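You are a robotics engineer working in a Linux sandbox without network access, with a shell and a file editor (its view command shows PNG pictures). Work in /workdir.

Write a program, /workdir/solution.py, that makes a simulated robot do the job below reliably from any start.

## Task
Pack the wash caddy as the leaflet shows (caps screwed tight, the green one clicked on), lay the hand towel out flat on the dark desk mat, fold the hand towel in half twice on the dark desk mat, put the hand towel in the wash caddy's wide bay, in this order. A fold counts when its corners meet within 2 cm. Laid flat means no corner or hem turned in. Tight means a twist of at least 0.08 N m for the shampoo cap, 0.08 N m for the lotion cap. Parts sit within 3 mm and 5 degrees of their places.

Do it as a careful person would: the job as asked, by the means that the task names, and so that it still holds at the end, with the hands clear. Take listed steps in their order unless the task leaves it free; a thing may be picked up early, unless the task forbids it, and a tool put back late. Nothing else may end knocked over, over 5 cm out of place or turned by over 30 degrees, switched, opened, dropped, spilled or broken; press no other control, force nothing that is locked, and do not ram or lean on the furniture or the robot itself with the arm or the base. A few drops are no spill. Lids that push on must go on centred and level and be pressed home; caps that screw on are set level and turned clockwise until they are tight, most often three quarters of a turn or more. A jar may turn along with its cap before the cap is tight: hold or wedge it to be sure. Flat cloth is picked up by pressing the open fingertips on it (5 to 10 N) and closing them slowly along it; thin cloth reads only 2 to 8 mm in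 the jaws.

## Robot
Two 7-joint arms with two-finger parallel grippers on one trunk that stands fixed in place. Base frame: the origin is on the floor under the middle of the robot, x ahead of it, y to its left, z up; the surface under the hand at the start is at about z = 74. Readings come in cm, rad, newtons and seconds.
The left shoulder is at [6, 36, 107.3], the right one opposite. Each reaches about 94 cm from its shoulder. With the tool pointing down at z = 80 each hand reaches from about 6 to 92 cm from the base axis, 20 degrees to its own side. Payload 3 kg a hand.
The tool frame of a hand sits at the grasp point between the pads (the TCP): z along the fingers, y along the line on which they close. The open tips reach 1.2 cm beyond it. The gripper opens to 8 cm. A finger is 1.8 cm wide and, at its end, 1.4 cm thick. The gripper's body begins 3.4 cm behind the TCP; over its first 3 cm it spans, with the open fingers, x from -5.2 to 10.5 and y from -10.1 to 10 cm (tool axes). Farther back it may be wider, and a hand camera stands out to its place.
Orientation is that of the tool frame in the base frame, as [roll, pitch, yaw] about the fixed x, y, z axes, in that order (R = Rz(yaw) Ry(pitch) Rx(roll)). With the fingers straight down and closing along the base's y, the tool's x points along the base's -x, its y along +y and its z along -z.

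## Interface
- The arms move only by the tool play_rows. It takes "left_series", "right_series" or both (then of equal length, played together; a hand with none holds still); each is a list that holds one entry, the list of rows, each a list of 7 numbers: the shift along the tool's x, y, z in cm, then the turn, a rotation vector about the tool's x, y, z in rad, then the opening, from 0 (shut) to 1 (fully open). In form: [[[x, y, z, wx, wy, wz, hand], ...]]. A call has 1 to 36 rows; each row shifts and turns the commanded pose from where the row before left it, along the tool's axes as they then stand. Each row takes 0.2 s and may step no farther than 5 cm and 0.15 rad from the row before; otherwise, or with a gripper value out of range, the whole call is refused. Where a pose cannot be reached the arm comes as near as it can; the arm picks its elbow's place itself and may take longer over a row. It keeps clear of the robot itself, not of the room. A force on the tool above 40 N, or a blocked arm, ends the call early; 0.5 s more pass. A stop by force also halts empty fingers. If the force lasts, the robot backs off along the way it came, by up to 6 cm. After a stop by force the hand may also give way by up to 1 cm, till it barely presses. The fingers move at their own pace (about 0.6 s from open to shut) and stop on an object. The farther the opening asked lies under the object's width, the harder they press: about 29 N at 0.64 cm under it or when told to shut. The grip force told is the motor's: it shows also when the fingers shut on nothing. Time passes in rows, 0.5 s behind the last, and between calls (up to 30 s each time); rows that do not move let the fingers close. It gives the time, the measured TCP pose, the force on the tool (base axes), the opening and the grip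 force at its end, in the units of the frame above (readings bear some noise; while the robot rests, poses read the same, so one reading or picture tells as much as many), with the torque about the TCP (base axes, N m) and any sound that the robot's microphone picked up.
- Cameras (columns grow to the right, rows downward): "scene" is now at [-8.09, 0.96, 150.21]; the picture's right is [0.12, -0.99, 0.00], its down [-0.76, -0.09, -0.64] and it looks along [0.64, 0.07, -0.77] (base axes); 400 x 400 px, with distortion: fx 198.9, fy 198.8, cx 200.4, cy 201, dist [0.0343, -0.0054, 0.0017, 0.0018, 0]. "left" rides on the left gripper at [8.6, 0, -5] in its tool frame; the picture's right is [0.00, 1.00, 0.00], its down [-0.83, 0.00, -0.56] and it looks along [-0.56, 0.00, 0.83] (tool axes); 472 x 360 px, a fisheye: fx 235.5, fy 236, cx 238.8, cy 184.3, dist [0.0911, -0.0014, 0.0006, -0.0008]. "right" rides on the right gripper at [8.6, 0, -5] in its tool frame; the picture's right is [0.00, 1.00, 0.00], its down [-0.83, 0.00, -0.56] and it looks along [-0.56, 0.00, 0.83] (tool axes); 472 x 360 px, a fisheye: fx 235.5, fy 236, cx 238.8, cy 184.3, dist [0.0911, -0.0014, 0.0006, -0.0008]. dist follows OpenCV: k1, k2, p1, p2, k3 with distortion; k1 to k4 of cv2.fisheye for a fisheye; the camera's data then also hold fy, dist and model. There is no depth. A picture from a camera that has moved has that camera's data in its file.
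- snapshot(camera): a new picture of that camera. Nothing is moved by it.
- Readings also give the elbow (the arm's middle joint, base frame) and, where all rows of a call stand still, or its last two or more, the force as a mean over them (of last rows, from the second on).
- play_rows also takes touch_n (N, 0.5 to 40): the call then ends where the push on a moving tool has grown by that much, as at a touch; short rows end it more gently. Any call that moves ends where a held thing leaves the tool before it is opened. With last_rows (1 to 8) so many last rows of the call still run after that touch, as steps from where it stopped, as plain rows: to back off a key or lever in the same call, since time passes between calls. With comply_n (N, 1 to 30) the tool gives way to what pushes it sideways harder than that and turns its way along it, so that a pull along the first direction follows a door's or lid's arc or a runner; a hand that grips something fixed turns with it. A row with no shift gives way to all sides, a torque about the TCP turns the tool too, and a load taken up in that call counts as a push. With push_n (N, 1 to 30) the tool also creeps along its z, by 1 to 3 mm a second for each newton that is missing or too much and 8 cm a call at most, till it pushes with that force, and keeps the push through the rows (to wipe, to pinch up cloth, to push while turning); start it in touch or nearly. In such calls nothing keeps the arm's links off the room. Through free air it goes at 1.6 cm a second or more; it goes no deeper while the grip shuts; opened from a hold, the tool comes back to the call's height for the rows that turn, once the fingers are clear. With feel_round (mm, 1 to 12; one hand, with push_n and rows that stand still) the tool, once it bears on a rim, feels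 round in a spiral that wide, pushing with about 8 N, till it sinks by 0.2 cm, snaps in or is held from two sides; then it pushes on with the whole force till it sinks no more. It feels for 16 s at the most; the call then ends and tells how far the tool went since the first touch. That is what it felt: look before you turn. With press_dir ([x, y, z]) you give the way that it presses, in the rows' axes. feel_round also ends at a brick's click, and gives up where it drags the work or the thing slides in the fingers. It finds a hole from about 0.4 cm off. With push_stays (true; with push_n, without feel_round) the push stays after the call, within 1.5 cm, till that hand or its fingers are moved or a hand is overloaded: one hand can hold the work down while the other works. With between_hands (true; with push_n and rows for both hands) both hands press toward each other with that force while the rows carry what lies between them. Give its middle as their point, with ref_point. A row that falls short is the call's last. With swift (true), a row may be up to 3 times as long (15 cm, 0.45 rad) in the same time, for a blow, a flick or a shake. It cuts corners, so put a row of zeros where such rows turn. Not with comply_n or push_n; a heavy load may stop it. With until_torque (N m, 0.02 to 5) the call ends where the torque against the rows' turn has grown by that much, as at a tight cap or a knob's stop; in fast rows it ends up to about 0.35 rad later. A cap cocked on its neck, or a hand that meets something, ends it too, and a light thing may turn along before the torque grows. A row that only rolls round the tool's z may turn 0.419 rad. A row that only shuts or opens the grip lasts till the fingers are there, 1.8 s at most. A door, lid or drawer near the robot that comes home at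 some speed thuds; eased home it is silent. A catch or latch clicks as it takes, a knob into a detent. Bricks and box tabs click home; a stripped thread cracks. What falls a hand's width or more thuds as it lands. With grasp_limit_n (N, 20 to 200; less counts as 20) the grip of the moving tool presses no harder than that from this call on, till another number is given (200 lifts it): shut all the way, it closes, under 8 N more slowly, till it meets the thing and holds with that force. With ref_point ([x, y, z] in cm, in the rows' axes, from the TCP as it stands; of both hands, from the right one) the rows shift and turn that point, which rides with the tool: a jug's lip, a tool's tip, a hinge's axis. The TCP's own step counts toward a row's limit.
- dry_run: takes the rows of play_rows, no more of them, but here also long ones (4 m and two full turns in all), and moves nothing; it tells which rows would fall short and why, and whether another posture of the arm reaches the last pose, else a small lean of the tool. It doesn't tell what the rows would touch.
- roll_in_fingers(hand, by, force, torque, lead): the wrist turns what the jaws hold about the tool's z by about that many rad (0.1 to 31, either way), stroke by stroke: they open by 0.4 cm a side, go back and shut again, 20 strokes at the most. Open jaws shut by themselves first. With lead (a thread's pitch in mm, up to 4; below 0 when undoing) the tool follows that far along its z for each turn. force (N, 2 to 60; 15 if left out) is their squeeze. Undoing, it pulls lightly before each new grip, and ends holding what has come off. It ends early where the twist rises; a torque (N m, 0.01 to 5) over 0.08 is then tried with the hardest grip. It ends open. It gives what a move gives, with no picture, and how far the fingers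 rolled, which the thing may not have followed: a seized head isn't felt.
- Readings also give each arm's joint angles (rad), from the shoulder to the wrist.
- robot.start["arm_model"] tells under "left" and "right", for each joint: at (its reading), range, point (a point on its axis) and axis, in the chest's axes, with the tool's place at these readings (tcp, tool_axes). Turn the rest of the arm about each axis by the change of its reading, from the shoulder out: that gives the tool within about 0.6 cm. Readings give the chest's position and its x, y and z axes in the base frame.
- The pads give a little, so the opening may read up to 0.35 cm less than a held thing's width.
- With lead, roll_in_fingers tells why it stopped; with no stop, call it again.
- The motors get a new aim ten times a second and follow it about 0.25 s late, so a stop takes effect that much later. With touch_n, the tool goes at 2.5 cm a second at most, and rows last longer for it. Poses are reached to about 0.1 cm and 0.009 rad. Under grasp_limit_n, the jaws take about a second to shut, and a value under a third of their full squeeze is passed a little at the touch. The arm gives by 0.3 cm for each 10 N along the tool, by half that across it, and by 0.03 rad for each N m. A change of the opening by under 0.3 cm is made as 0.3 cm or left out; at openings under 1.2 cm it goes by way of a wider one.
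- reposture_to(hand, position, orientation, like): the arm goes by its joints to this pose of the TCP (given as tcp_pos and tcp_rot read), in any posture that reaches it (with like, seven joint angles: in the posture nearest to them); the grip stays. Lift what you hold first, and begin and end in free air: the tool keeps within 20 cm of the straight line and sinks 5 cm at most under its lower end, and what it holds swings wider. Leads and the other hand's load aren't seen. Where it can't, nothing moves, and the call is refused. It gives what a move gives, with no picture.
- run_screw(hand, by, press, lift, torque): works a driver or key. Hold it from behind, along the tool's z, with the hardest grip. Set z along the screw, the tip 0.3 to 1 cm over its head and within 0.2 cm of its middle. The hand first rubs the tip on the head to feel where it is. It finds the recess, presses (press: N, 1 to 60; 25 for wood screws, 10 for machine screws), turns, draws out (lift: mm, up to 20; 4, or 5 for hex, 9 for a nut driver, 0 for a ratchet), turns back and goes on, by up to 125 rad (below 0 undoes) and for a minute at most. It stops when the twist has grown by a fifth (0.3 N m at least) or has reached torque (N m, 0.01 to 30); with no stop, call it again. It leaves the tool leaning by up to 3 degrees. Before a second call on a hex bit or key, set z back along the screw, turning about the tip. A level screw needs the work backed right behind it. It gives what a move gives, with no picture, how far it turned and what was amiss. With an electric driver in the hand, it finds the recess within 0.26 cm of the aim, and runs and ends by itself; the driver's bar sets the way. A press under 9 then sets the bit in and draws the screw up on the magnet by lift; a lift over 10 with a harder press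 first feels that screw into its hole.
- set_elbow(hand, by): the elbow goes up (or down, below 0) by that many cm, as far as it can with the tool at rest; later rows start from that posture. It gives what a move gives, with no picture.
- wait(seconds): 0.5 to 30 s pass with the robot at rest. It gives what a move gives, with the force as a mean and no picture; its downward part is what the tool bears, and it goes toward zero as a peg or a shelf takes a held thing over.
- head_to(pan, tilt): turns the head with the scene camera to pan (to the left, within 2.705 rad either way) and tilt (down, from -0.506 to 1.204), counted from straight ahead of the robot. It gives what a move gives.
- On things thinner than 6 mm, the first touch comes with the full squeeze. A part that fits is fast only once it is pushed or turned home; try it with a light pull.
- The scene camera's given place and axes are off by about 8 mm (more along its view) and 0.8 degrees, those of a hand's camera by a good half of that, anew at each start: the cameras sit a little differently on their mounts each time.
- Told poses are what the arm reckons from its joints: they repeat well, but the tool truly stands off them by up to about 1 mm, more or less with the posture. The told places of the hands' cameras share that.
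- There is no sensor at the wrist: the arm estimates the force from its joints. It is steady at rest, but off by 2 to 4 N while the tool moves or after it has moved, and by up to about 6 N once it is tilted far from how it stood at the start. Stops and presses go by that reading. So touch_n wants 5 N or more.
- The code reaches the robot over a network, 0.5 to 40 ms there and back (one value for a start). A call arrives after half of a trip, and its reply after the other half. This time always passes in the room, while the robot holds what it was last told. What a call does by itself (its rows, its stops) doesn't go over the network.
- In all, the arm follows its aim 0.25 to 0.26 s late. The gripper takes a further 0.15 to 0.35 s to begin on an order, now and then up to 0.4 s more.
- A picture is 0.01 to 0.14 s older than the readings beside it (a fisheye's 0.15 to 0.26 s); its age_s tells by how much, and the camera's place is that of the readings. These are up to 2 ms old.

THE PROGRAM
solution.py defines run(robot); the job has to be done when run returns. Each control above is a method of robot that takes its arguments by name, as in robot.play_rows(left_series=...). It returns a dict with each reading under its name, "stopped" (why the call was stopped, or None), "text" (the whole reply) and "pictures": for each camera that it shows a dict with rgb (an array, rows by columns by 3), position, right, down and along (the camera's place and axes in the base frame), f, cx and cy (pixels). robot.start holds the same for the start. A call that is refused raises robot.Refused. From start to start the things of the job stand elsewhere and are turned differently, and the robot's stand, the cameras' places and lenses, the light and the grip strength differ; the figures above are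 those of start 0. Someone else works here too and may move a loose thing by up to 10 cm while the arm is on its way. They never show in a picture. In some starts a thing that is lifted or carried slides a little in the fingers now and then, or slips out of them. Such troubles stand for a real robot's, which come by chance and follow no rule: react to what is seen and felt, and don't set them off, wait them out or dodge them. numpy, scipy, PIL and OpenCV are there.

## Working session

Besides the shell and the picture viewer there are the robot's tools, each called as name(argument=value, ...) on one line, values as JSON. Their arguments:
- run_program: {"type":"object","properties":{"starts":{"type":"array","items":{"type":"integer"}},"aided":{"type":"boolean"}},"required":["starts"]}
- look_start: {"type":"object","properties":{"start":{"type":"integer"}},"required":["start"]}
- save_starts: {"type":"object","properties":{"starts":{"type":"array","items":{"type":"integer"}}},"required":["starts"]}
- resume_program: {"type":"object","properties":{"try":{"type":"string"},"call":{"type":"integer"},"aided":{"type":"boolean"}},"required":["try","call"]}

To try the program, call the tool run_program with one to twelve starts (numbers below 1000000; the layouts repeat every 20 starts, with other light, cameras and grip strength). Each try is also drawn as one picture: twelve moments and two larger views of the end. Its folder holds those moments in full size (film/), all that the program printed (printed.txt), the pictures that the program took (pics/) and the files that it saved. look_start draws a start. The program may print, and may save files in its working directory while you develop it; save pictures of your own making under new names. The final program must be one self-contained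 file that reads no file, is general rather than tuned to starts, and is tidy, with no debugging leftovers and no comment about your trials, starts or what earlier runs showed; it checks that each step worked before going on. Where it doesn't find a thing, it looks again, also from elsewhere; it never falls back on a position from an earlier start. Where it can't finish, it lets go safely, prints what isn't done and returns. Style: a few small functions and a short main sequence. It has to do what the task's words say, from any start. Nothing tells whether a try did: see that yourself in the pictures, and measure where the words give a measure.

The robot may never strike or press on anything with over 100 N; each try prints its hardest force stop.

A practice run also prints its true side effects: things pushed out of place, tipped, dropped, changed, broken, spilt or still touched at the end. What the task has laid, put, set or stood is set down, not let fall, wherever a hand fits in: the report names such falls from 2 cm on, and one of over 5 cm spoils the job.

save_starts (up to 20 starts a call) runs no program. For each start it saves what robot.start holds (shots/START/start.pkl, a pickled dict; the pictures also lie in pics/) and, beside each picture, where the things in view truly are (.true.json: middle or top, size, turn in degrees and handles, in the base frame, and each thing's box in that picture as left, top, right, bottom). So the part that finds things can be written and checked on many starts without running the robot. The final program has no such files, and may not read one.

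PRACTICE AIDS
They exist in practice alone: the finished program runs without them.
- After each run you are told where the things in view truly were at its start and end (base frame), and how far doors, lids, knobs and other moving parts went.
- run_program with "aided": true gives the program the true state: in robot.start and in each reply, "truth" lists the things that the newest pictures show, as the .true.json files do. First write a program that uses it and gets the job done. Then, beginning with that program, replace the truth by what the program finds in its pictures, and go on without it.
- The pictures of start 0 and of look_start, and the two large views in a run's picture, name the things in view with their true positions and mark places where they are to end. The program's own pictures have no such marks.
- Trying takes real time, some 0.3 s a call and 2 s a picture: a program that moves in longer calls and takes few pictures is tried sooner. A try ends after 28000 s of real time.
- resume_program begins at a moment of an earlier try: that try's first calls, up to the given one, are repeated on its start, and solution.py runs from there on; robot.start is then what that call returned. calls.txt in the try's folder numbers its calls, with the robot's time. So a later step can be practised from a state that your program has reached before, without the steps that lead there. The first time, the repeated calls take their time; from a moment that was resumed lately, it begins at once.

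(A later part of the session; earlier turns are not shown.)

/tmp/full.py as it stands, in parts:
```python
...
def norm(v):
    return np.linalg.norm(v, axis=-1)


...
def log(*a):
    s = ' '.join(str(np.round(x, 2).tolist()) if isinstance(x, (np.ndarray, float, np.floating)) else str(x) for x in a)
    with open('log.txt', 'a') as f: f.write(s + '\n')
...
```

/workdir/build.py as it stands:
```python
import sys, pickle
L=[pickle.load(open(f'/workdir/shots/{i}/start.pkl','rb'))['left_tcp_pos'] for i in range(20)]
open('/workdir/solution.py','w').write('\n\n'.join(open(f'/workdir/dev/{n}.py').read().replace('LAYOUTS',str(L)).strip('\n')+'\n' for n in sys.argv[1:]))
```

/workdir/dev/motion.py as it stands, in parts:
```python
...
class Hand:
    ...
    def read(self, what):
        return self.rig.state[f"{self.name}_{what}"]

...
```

View /workdir/v/a.png

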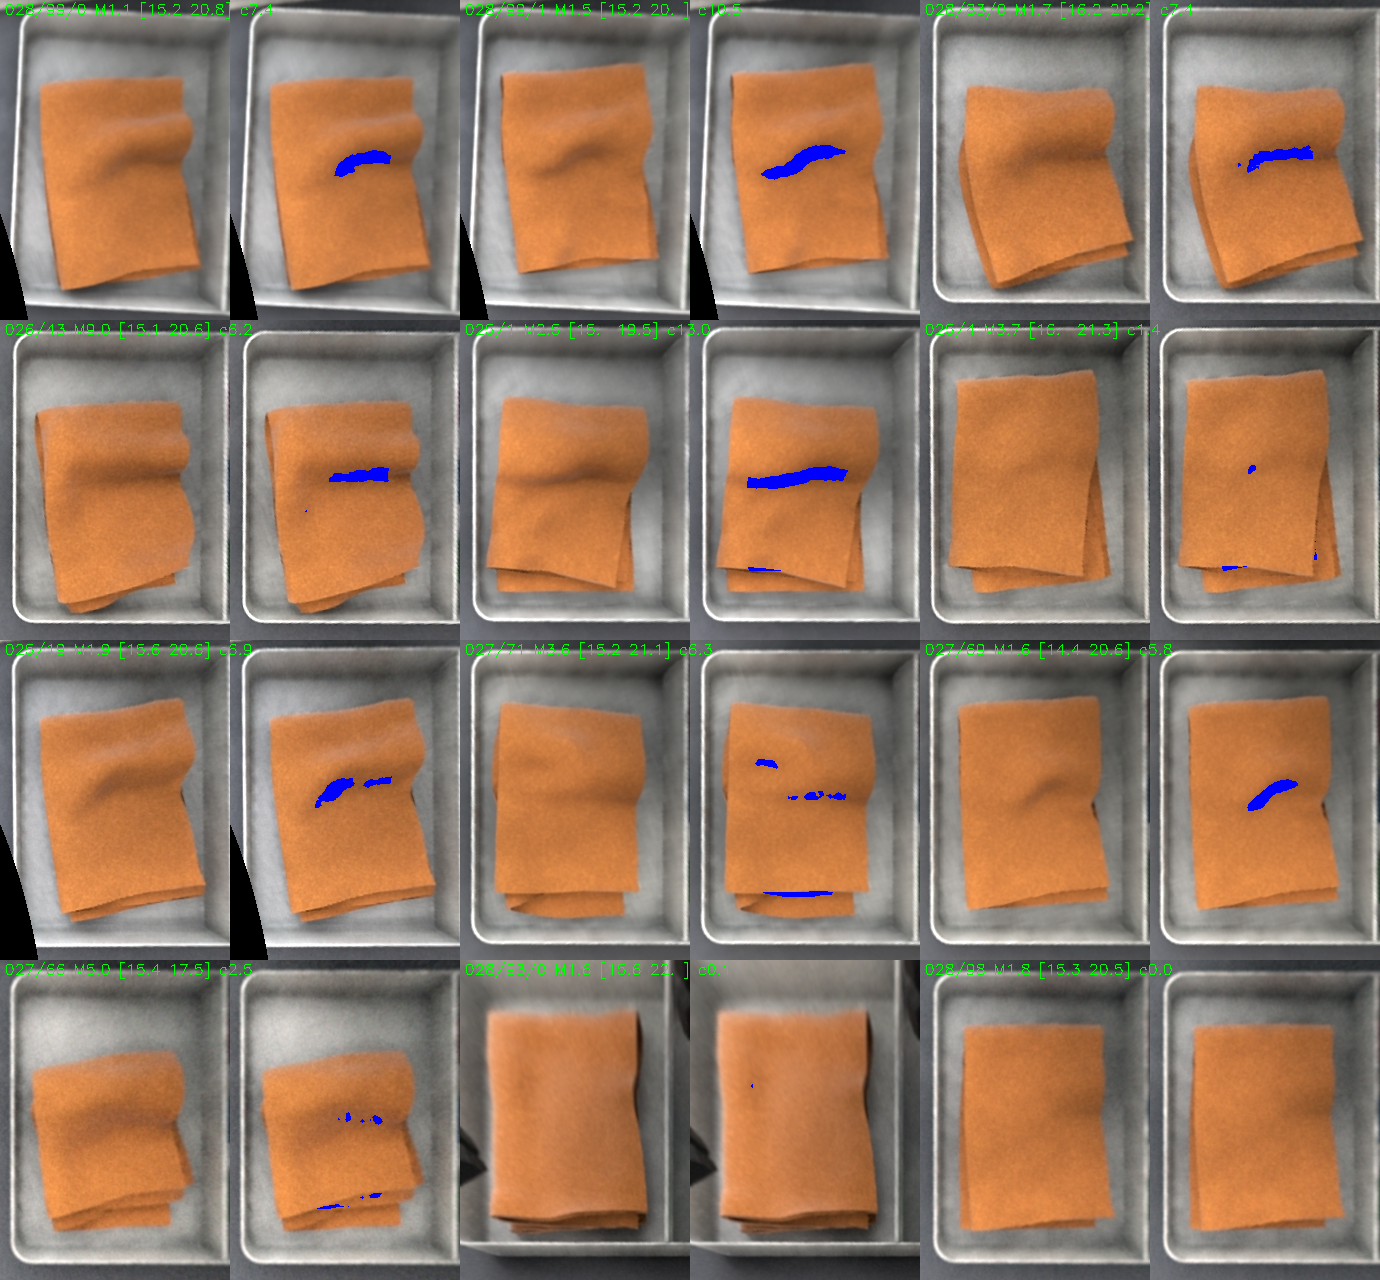

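```bash
cd /workdir; cat > se.py <<'E'
# corner errors (lateral, along; rel. D) of every fold sequence: se.py RUN...
import sys,glob,re,numpy as np,ast
def f(v): return '('+','.join(f'{x:4.1f}' for x in v)+')'
def M(C): return max(np.linalg.norm(a[:2]-b[:2]) for a in C for b in C)
A={1:[],2:[],3:[],'ch':[]}
for run in sys.argv[1:]:
  for d in sorted(glob.glob(f'/workdir/runs/{run}_start*'),key=lambda d:int(d.split('start')[1])):
    stage=0; out=[]; comb=False
    for l in open(d+'/log.txt').read().split('\n'):
        if l.startswith('PINCH'): gap=l[6:]
        if l.startswith('G1'):
            if out: print(d.split('_')[-1][5:],' | '.join(out)); out=[]
            c=C[:,:2]-C[:,:2].mean(0); o=np.argsort(np.arctan2(c[:,1],c[:,0])); F=C[o][:,:2]; al=(F[2]-F[1])/np.linalg.norm(F[2]-F[1]); R=np.array([[al[1],-al[0]],al])
        if l.startswith('H3'): comb=True
        if l.startswith('REL'): stage=int(l[3]); stage=0 if stage==3 and not comb else stage; comb=False
        if l.startswith('TOP'):
            m=re.search(r'(\[\[[-\d., \[\]]*\]\]) ([\d.]+)$',l)
            if not m: continue
            C=np.array(ast.literal_eval(m.group(1)))
            if stage==1: K=C[o]; e=np.r_[R@(K[0]-K[1])[:2],R@(K[3]-K[2])[:2]]; out.append('R'+f(e[:2])+'L'+f(e[2:])); A[1].append(e)
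            if stage>1:
                K=C[o]; Q=R if stage==2 else np.array([[0,-1],[1,0]]); e=np.concatenate([Q@(K[i]-K[1])[:2] for i in (0,3,2)])
                out.append(gap+''.join(f(x) for x in e.reshape(3,2))+f' M{M(K):.1f}'); A[stage].append(e)
                if stage==3: A['ch'].append(e-e2)
                e2=e
            stage=0
    print(d.split('_')[-1][5:],' | '.join(out))
for k,e in A.items(): e=np.array(e); print(k,len(e),'mean',f(e.mean(0)),'sd',f(e.std(0)))
E
python3 se.py 028
```

```text
80 R( 0.0,-0.2)L( 0.1,-1.1) | [0.67]( 0.2,-0.3)( 1.1, 0.2)( 1.0, 0.4) M1.1 | [1.84](-0.2, 0.1)( 0.5, 1.0)( 0.3, 1.0) M1.1
81 R(-0.1, 0.0)L(-0.0,-0.9) | [0.71](-0.1,-0.1)( 1.2,-0.0)( 1.0, 0.6) M1.3
81 R(-0.4,-0.1)L( 0.5,-1.0) | [0.68](-0.3,-0.1)( 0.5,-0.4)( 0.1,-0.5) M0.9 | [1.7](-0.4,-0.3)(-0.1,-0.6)( 0.6, 0.5) M1.3
82 R(-0.3,-0.4)L( 0.2,-1.2) | [0.68](-0.2,-0.4)( 0.6,-0.3)( 0.3,-0.3) M0.8 | [1.81](-0.3,-0.2)(-0.1,-0.5)(-0.9,-0.6) M1.1
82 R( 0.1, 0.3)L(-0.0,-0.8) | [0.7]( 0.8, 0.2)( 0.8, 0.1)( 0.7, 0.6) M0.9 | [1.77]( 0.6, 0.0)(-0.1,-0.3)( 0.2, 0.9) M1.2
83 R( 0.5, 0.2)L(-0.3,-0.6) | [0.82]( 0.9, 0.2)( 1.4, 0.2)( 1.6, 1.4) M2.1 | [1.71]( 0.3, 0.0)( 0.3, 0.0)( 0.6, 1.6) M1.7
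83 R(-0.8,-0.7)L( 0.4,-1.5) | [0.72](-0.2,-0.8)( 0.5,-0.3)( 0.3,-0.4) M0.9 | [1.79](-0.2,-0.1)(-0.2, 0.3)( 0.8, 1.0) M1.5
84 R(-0.6,-0.3)L(-0.0,-0.7) | [0.86](-0.4,-0.2)( 0.6,-0.2)( 0.7, 1.1) M1.6 | [1.87](-0.3, 0.1)(-0.2,-0.5)(-0.5, 0.8) M1.3
86 R(-0.3,-0.3)L( 0.5,-0.8) | [0.73](-0.0,-0.3)( 0.7,-0.1)( 0.6, 0.2) M0.8 | [1.71](-0.1, 0.3)( 0.0, 1.0)(-0.5, 1.1) M1.2
87 R(-0.2,-0.0)L(-0.3,-0.5) | [0.85]( 0.1,-0.1)( 0.9,-0.8)( 1.1, 0.7) M1.5 | [1.66]( 0.3, 0.1)( 0.0,-0.6)( 0.4, 0.8) M1.5
88 R( 0.6, 0.1)L(-0.2,-0.7) | [0.82]( 0.8, 0.1)( 1.1,-0.6)( 1.3, 0.7) M1.5 | [2.02]( 0.2, 0.0)( 0.3,-0.4)( 0.8, 1.1) M1.6
89 R(-0.0,-0.2)L( 0.1,-1.2) | [0.65]( 0.3,-0.2)( 0.8,-0.5)( 0.8, 0.5) M1.0 | [1.71](-0.1, 0.0)(-0.3,-0.6)(-0.6, 0.5) M1.1
93 R( 0.7, 0.2)L(-0.2,-0.7) | [0.78]( 0.9, 0.2)( 1.0,-0.3)( 1.1,-0.0) M1.1 | [1.92]( 0.5,-0.2)(-0.3,-0.9)( 0.8, 0.3) M1.6
93 R(-0.0, 0.3)L( 0.1,-0.4) | [0.81]( 0.3, 0.3)( 0.7, 0.3)( 0.9, 1.4) M1.6 | [1.89](-0.4, 0.5)(-0.8, 0.1)(-1.2, 1.4) M1.8
98 R( 0.4,-0.1)L( 0.3,-1.0) | [0.68]( 0.5,-0.2)( 1.3, 0.2)( 1.0, 0.7) M1.3 | [1.98]( 0.0,-0.1)( 1.3, 1.1)( 1.0, 1.4) M1.8
99 R(-0.1,-0.2)L(-0.3,-1.1) | [0.71](-0.1,-0.2)( 0.7,-0.3)( 0.7, 0.6) M1.1 | [1.85](-0.1,-0.2)( 0.4,-0.5)(-0.5, 0.1) M1.1
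99 R(-0.1,-0.0)L( 0.4,-1.0) | [0.71]( 0.0,-0.1)( 0.5,-0.5)( 0.0,-0.1) M0.7 | [2.02](-0.2,-0.2)( 0.0,-0.7)(-1.4,-0.5) M1.5
99 R(-0.7,-0.4)L( 0.0,-1.3) | [0.76](-0.2,-0.4)( 0.6,-0.3)( 0.3,-0.3) M0.8 | [1.93](-0.2,-0.4)( 0.0,-0.6)( 0.0,-0.3) M0.6
1 18 mean (-0.1,-0.1, 0.1,-0.9) sd ( 0.4, 0.3, 0.3, 0.3)
2 18 mean ( 0.2,-0.1, 0.8,-0.2, 0.7, 0.4) sd ( 0.4, 0.3, 0.3, 0.3, 0.4, 0.6)
3 17 mean (-0.0,-0.0, 0.0,-0.2,-0.0, 0.7) sd ( 0.3, 0.2, 0.4, 0.6, 0.7, 0.6)
ch 17 mean (-0.2, 0.1,-0.8, 0.1,-0.7, 0.3) sd ( 0.3, 0.3, 0.3, 0.5, 0.7, 0.5)
```

```bash
cd /workdir; ls; wc -l dev/*.py
```

```text
__pycache__
build.py
bv.py
dev
ev.sh
f1.py
f2.py
f3.py
f4.py
fake.py
ks.py
lg.sh
mont.py
offl.py
ph.py
pics
pm.py
runs
se.py
shots
solution.py
sq.py
st.py
start0
sub.py
t1.py
th.py
tm.py
v
var.sh
xl.py
xv.py
zc.py
   278 dev/base.py
    70 dev/dbg.py
    24 dev/e1.py
    52 dev/e2.py
   115 dev/e3.py
    14 dev/e4.py
     9 dev/e5.py
    19 dev/e6.py
    17 dev/e7.py
    14 dev/e8.py
    24 dev/e9.py
    33 dev/ex.py
    85 dev/fit0.py
   187 dev/kitdo.py
   175 dev/kitdo_027.py
   137 dev/kitsee.py
    14 dev/main.py
    11 dev/mf.py
     6 dev/mk.py
    14 dev/mont.py
    97 dev/motion.py
    10 dev/mt.py
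     6 dev/off.py
    11 dev/offt.py
   425 dev/toweldo.py
   369 dev/toweldo_022.py
   379 dev/toweldo_025.py
   403 dev/toweldo_027.py
   109 dev/towelsee.py
    35 dev/x1.py
    56 dev/xt.py
  3198 total
```

```bash
cd /workdir; cat dev/base.py; cat dev/main.py; cat var.sh
```

```text
"""Packs the wash caddy, then spreads the hand towel, folds it twice and lays it in the wide bay.

Lengths are in cm, in the base frame. A pose is [x, y, z, yaw, lean x, lean y]: the fingers point
down, the hand camera looks along yaw, and the wrist leans that many rad along x and y.
"""
from collections import namedtuple
from contextlib import suppress
from functools import partial
from itertools import combinations, product

import cv2
import numpy as np
from scipy.ndimage import gaussian_filter, map_coordinates, minimum_filter1d, uniform_filter
from scipy.spatial.transform import Rotation

TABLE = 74.0
TIP = 1.2  # the fingertips reach this far beyond the TCP
FINGERS_DOWN = np.diag([-1.0, 1.0, -1.0])


class Trouble(Exception):
    """A step did not go as planned."""


# ---------------------------------------------------------------- geometry

def turn(vector):
    return Rotation.from_rotvec(vector).as_matrix()


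def norm(v):
    return np.linalg.norm(v, axis=-1)


def unit(v):
    return v / (np.linalg.norm(v, axis=-1, keepdims=True) + 1e-9)


def heading(v):
    return np.arctan2(v[1], v[0])


def toward(angle):
    return np.array([np.cos(angle), np.sin(angle)])


def left_of(v):
    return np.stack([-v[..., 1], v[..., 0]], axis=-1)


def wrap(angle, period=2 * np.pi):
    return (angle + period / 2) % period - period / 2


def level(xy, z):
    return np.concatenate([xy, np.full(np.shape(xy)[:-1] + (1,), z)], axis=-1)


def pose(xy, z, yaw=0.0, lean=(0.0, 0.0)):
    return np.array([xy[0], xy[1], z, yaw, lean[0], lean[1]], float)


def shifted(p, xy=(0.0, 0.0), z=0.0):
    return p + pose(xy, z)


def tool_axes(p):
    return turn([-p[5], p[4], 0]) @ turn([0, 0, p[3]]) @ FINGERS_DOWN


# ---------------------------------------------------------------- motion

class Hand:
    def __init__(self, rig, name):
        self.rig, self.name = rig, name
        self.opening = min(self.gap, 8.0)
        self.mount = np.zeros(8)  # its camera's errors: shift and turn on the mount, and the arm's sag
        model = rig.robot.start["arm_model"][name]
        self.shoulder = np.add(rig.state["chest position"], model["point"][0])
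        self.yaw_range = np.sort(np.multiply(model["range"][6], -np.dot(model["axis"][6], model["tool_axes"][2])))

    @property
    def gap(self):
        return self.rig.state[f"{self.name}_finger_gap"]

    @property
    def holds(self):
        return self.opening == 0 and self.gap > 0.1

    @property
    def pose(self):
        position = self.rig.state[f"{self.name}_tcp_pos"]
        axes = Rotation.from_euler("xyz", self.rig.state[f"{self.name}_tcp_rot"]).as_matrix()
        lean = -unit(axes[:2, 2]) * np.arccos(np.clip(-axes[2, 2], -1, 1))
        yaw = heading(-(turn([lean[1], -lean[0], 0]) @ axes)[:, 0])
        middle = np.mean(self.yaws(position))
        return pose(position, position[2], middle + wrap(yaw - middle), lean)

    def yaws(self, xy):
        """The least and the greatest yaw that the wrist allows over xy."""
        return heading(xy[:2] - self.shoulder[:2]) + self.yaw_range + [0.25, -0.25]

    def reaches(self, p):
        along = tool_axes(p)[:, 2]
        flange = p[:3] - 21.0 * along - self.shoulder
        wrist = np.hypot(flange @ along, norm(np.cross(flange, along)) - 8.8)
        low, high = self.yaws(p)
        return 22.3 < wrist < 70.3 and low <= p[3] <= high

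    def eased(self, p):
        """Pose p, turned and leant just enough to be within reach."""
        p = pose(p, p[2], np.clip(p[3], *self.yaws(p)), p[4:])
        outward = unit(p[:2] - self.shoulder[:2])
        tries = (p + pose((0, 0), 0, 0, by * outward) for by in sorted(np.linspace(-0.6, 0.6, 25), key=abs))
        return next((q for q in tries if self.reaches(q)), p)

    def go(self, *poses, **options):
        self.rig.go({self: poses or [self.pose]}, **options)

    def touch(self, p, force=6):
        """Goes to pose p until it touches something; gives the height it came to."""
        self.go(p, step=0.5, touch_n=force)
        return self.pose[2]

    def press(self, force, rows, **options):
        """Pushes straight down; gives the height it came to."""
        self.go(rest=rows, push_n=force, press_dir=(-tool_axes(self.pose)[2]).tolist(), **options)
        return self.pose[2]

    def grip(self, opening):
        self.go(opening=opening, rest=2)

    def withdraw(self, height):
        """Opens and goes straight up to at least that height."""
        self.grip(max(self.opening, 5.5))
        self.go(self.eased(shifted(self.pose, z=max(height - self.pose[2], 0))), step=3)

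    def unwind(self):
        """Brings the elbow back over the shoulder if the upper arm has twisted; for use in free air."""
        for radius, height in ((57, 36), (60, 32), (55, 28)):
            if abs(self.rig.state[f"{self.name}_joint angles"][2]) < 0.9:
                return
            way = unit(self.pose[:2] - self.shoulder[:2])
            with suppress(Trouble):
                self.rig.call("reposture_to", hand=self.name, position=[*(self.shoulder[:2] + radius * way).tolist(), TABLE + height],
                              orientation=[np.pi, 0.0, np.pi], like=[float(heading(way)), 0.3, 0.0, 1.8, 0.0, 1.1, 0.0])

    def look(self, *poses, **options):
        self.go(*poses, rest=2, **options)
        return View(self.rig.picture(self.name), self.mount)


class Rig:
    def __init__(self, robot):
        self.robot, self.state, self.snaps = robot, robot.start, 0
        self.left, self.right = Hand(self, "left"), Hand(self, "right")

    def call(self, control, **arguments):
        try:
            self.state = getattr(self.robot, control)(**arguments)
        except self.robot.Refused as refusal:
            raise Trouble(f"{control} was refused: {refusal}") from None
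        self.snaps += "heard: snap" in self.state["text"]
        return self.state

    def picture(self, camera):
        return self.robot.snapshot(camera=camera)["pictures"][camera]

    def go(self, ways, opening=None, step=4.0, rest=0, **options):
        """Takes the hands through their poses together. opening is one width, or one for each pose."""
        marks = np.array([[hand.pose, *way] for hand, way in ways.items()])
        legs = np.diff(marks, axis=1)
        counts = np.maximum(norm(legs[..., :3]) / step, norm(legs[..., 3:]) / 0.13).max(axis=0)
        counts = np.ceil(np.maximum(counts, 1)).astype(int)
        series = {}
        for hand, mark in zip(ways, marks):
            path = [mark[0], *np.vstack([np.linspace(a, b, n + 1)[1:] for a, b, n in zip(mark, mark[1:], counts)])]
            widths = list(np.repeat(np.broadcast_to(hand.opening if opening is None else opening, len(counts)), counts))
            hand.opening = widths[-1]
            path, widths = path + path[-1:] * rest, widths + widths[-1:] * rest
            series[f"{hand.name}_series"] = [row(a, b, width) for a, b, width in zip(path, path[1:], widths)]
        for first in range(0, counts.sum() + rest, 36):
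            reply = self.call("play_rows", **{name: [rows[first:first + 36]] for name, rows in series.items()}, **options)
            if reply["stopped"] and ("touch_n" in options or "feel_round" in options):
                return
            if reply["stopped"] or "out of reach" in reply["text"]:
                raise Trouble(reply["stopped"] or "a pose was out of reach")


def row(a, b, opening):
    axes = tool_axes(a)
    twist = Rotation.from_matrix(axes.T @ tool_axes(b)).as_rotvec()
    return [*(axes.T @ (b[:3] - a[:3])).tolist(), *twist.tolist(), float(opening) / 8]


# ---------------------------------------------------------------- pictures

HUES = {"pink": 342, "green": 125, "blue": 210, "orange": 27}
MOUNT_SLACK = np.repeat([0.5, 0.008, 0.004], [3, 3, 2])
CONTRASTS = {"pink": (1, -1, 0), "green": (-0.5, 1, -0.5), "blue": (-0.5, -0.5, 1), "orange": (1, 0, -1), "dark": (-0.3, -0.3, -0.3)}


class View:
    """A picture, freed of its colour cast, with the camera that took it."""

    def __init__(self, picture, mount=np.zeros(8)):
        self.camera, self.mount = picture, mount
        self.axes = Rotation.from_matrix(np.transpose([picture[k] for k in ("right", "down", "along")])).as_matrix()
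        rgb = picture["rgb"].astype(np.float32) + 1
        tint = (rgb / rgb.mean(axis=2, keepdims=True)).reshape(-1, 3)
        greyish = np.ptp(tint, axis=1) < max(0.4, np.percentile(np.ptp(tint, axis=1), 20))
        self.rgb = rgb / np.median(tint[greyish], axis=0)
        self.hsv = cv2.cvtColor(cv2.GaussianBlur(self.rgb, (0, 0), 0.8), cv2.COLOR_RGB2HSV)

    def rays(self, points, mount=None):
        mount = self.mount if mount is None else mount
        return ((points - self.camera["position"]) @ (turn([*mount[6:], 0]) @ self.axes) - mount[:3]) @ turn(mount[3:6])

    def project(self, points, mount=None):
        rays, camera = self.rays(points, mount), self.camera
        angle = np.arctan2(norm(rays[..., :2]), rays[..., 2])[..., None]
        if camera["model"] == "fisheye":
            spread, terms = angle, camera["dist"]
        else:
            spread, terms = np.tan(np.minimum(angle, 1.1)), camera["dist"][:2]
        spread = spread * np.polyval([*terms[::-1], 1], spread ** 2)
        return unit(rays[..., :2]) * spread * [camera["f"], camera["fy"]] + [camera["cx"], camera["cy"]]

    def mask(self, colour):
        hue, saturation, value = np.moveaxis(self.hsv, 2, 0)
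        return ((np.abs(wrap(hue - HUES[colour], 360)) < 24) & (saturation > 0.27) & (saturation * value > 12)).astype(np.float32)

    def contrast(self, colour):
        return cv2.GaussianBlur(self.rgb @ np.float32(CONTRASTS[colour]), (0, 0), 0.7)

    def at(self, image, points):
        """The image's values where the points show; NaN outside the picture."""
        return sample(image, self.project(points))


def sample(image, pixels):
    return map_coordinates(image, [pixels[..., 1], pixels[..., 0]], order=1, cval=np.nan)


def grid(centre, reach, spacing):
    """A square of table points: the first index runs along x, the second along y."""
    ticks = np.arange(-reach, reach, spacing)
    return np.stack(np.meshgrid(centre[0] + ticks, centre[1] + ticks, indexing="ij"), axis=-1)


def peak(scores, places):
    index = np.unravel_index(np.argmax(scores), scores.shape)
    return scores[index], places[index]


def colour_edges(view, colour, starts, normals, width):
    """Where the colour ends, searched from these pixels along their normals."""
    steps = np.arange(-width - 1, width + 1.1, 0.25)
    profiles = sample(view.contrast(colour), starts[:, None] + steps[:, None] * normals[:, None])
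    falls = np.nan_to_num(profiles[:, :-8] - profiles[:, 8:])
    best = falls.argmax(axis=1)[:, None]
    weights = np.maximum(falls - 0.7 * falls.max(axis=1, keepdims=True), 0) * (np.abs(np.arange(falls.shape[1]) - best) <= 5)
    offsets = weights @ steps[4:-4] / (weights.sum(axis=1) + 1e-9)
    found = (falls.max(axis=1) > 7) & (np.abs(steps[4:-4][best[:, 0]]) < width)
    return starts + offsets[:, None] * normals, found


def robust_fit(misfit, values, expected, slack, scale):
    """Least squares that discounts misfits beyond scale and holds the values to expected +- slack."""
    free = np.flatnonzero(slack)
    nudges = np.diag(slack)[free]
    errors = misfit(values)
    slopes = np.transpose([(misfit(values + 1e-3 * nudge) - errors) / 1e-3 for nudge in nudges])
    steps = np.zeros(len(free))
    for _ in range(12):
        weighted = slopes.T / (1 + ((errors + slopes @ steps) / scale) ** 2)
        steps = -np.linalg.solve(weighted @ slopes + np.eye(len(free)), weighted @ errors + (values - expected)[free] / slack[free])
    return values + steps @ nudges
# ---------------------------------------------------------------- the job

def run(robot):
    rig = Rig(robot)
    undone = ["packing the caddy", "folding the towel and putting it in the bay"]
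    try:
        kit = pack_caddy(rig)
        undone.pop(0)
        stow_towel(rig, kit)
    except Trouble as trouble:
        print(f"Not done: {', '.join(undone)} ({trouble})"); log('GIVE UP', trouble)
    for hand in (rig.left, rig.right):
        with suppress(Trouble):
            hand.withdraw(TABLE + 28)
#!/bin/bash
# var.sh 'dict' files...
v="$1"; shift; python3 build.py "$@"; python3 - "$v" <<'P'
import sys; s=open('/workdir/solution.py').read().replace('VARIANT',sys.argv[1]); open('/workdir/solution.py','w').write(s)
P
date
```

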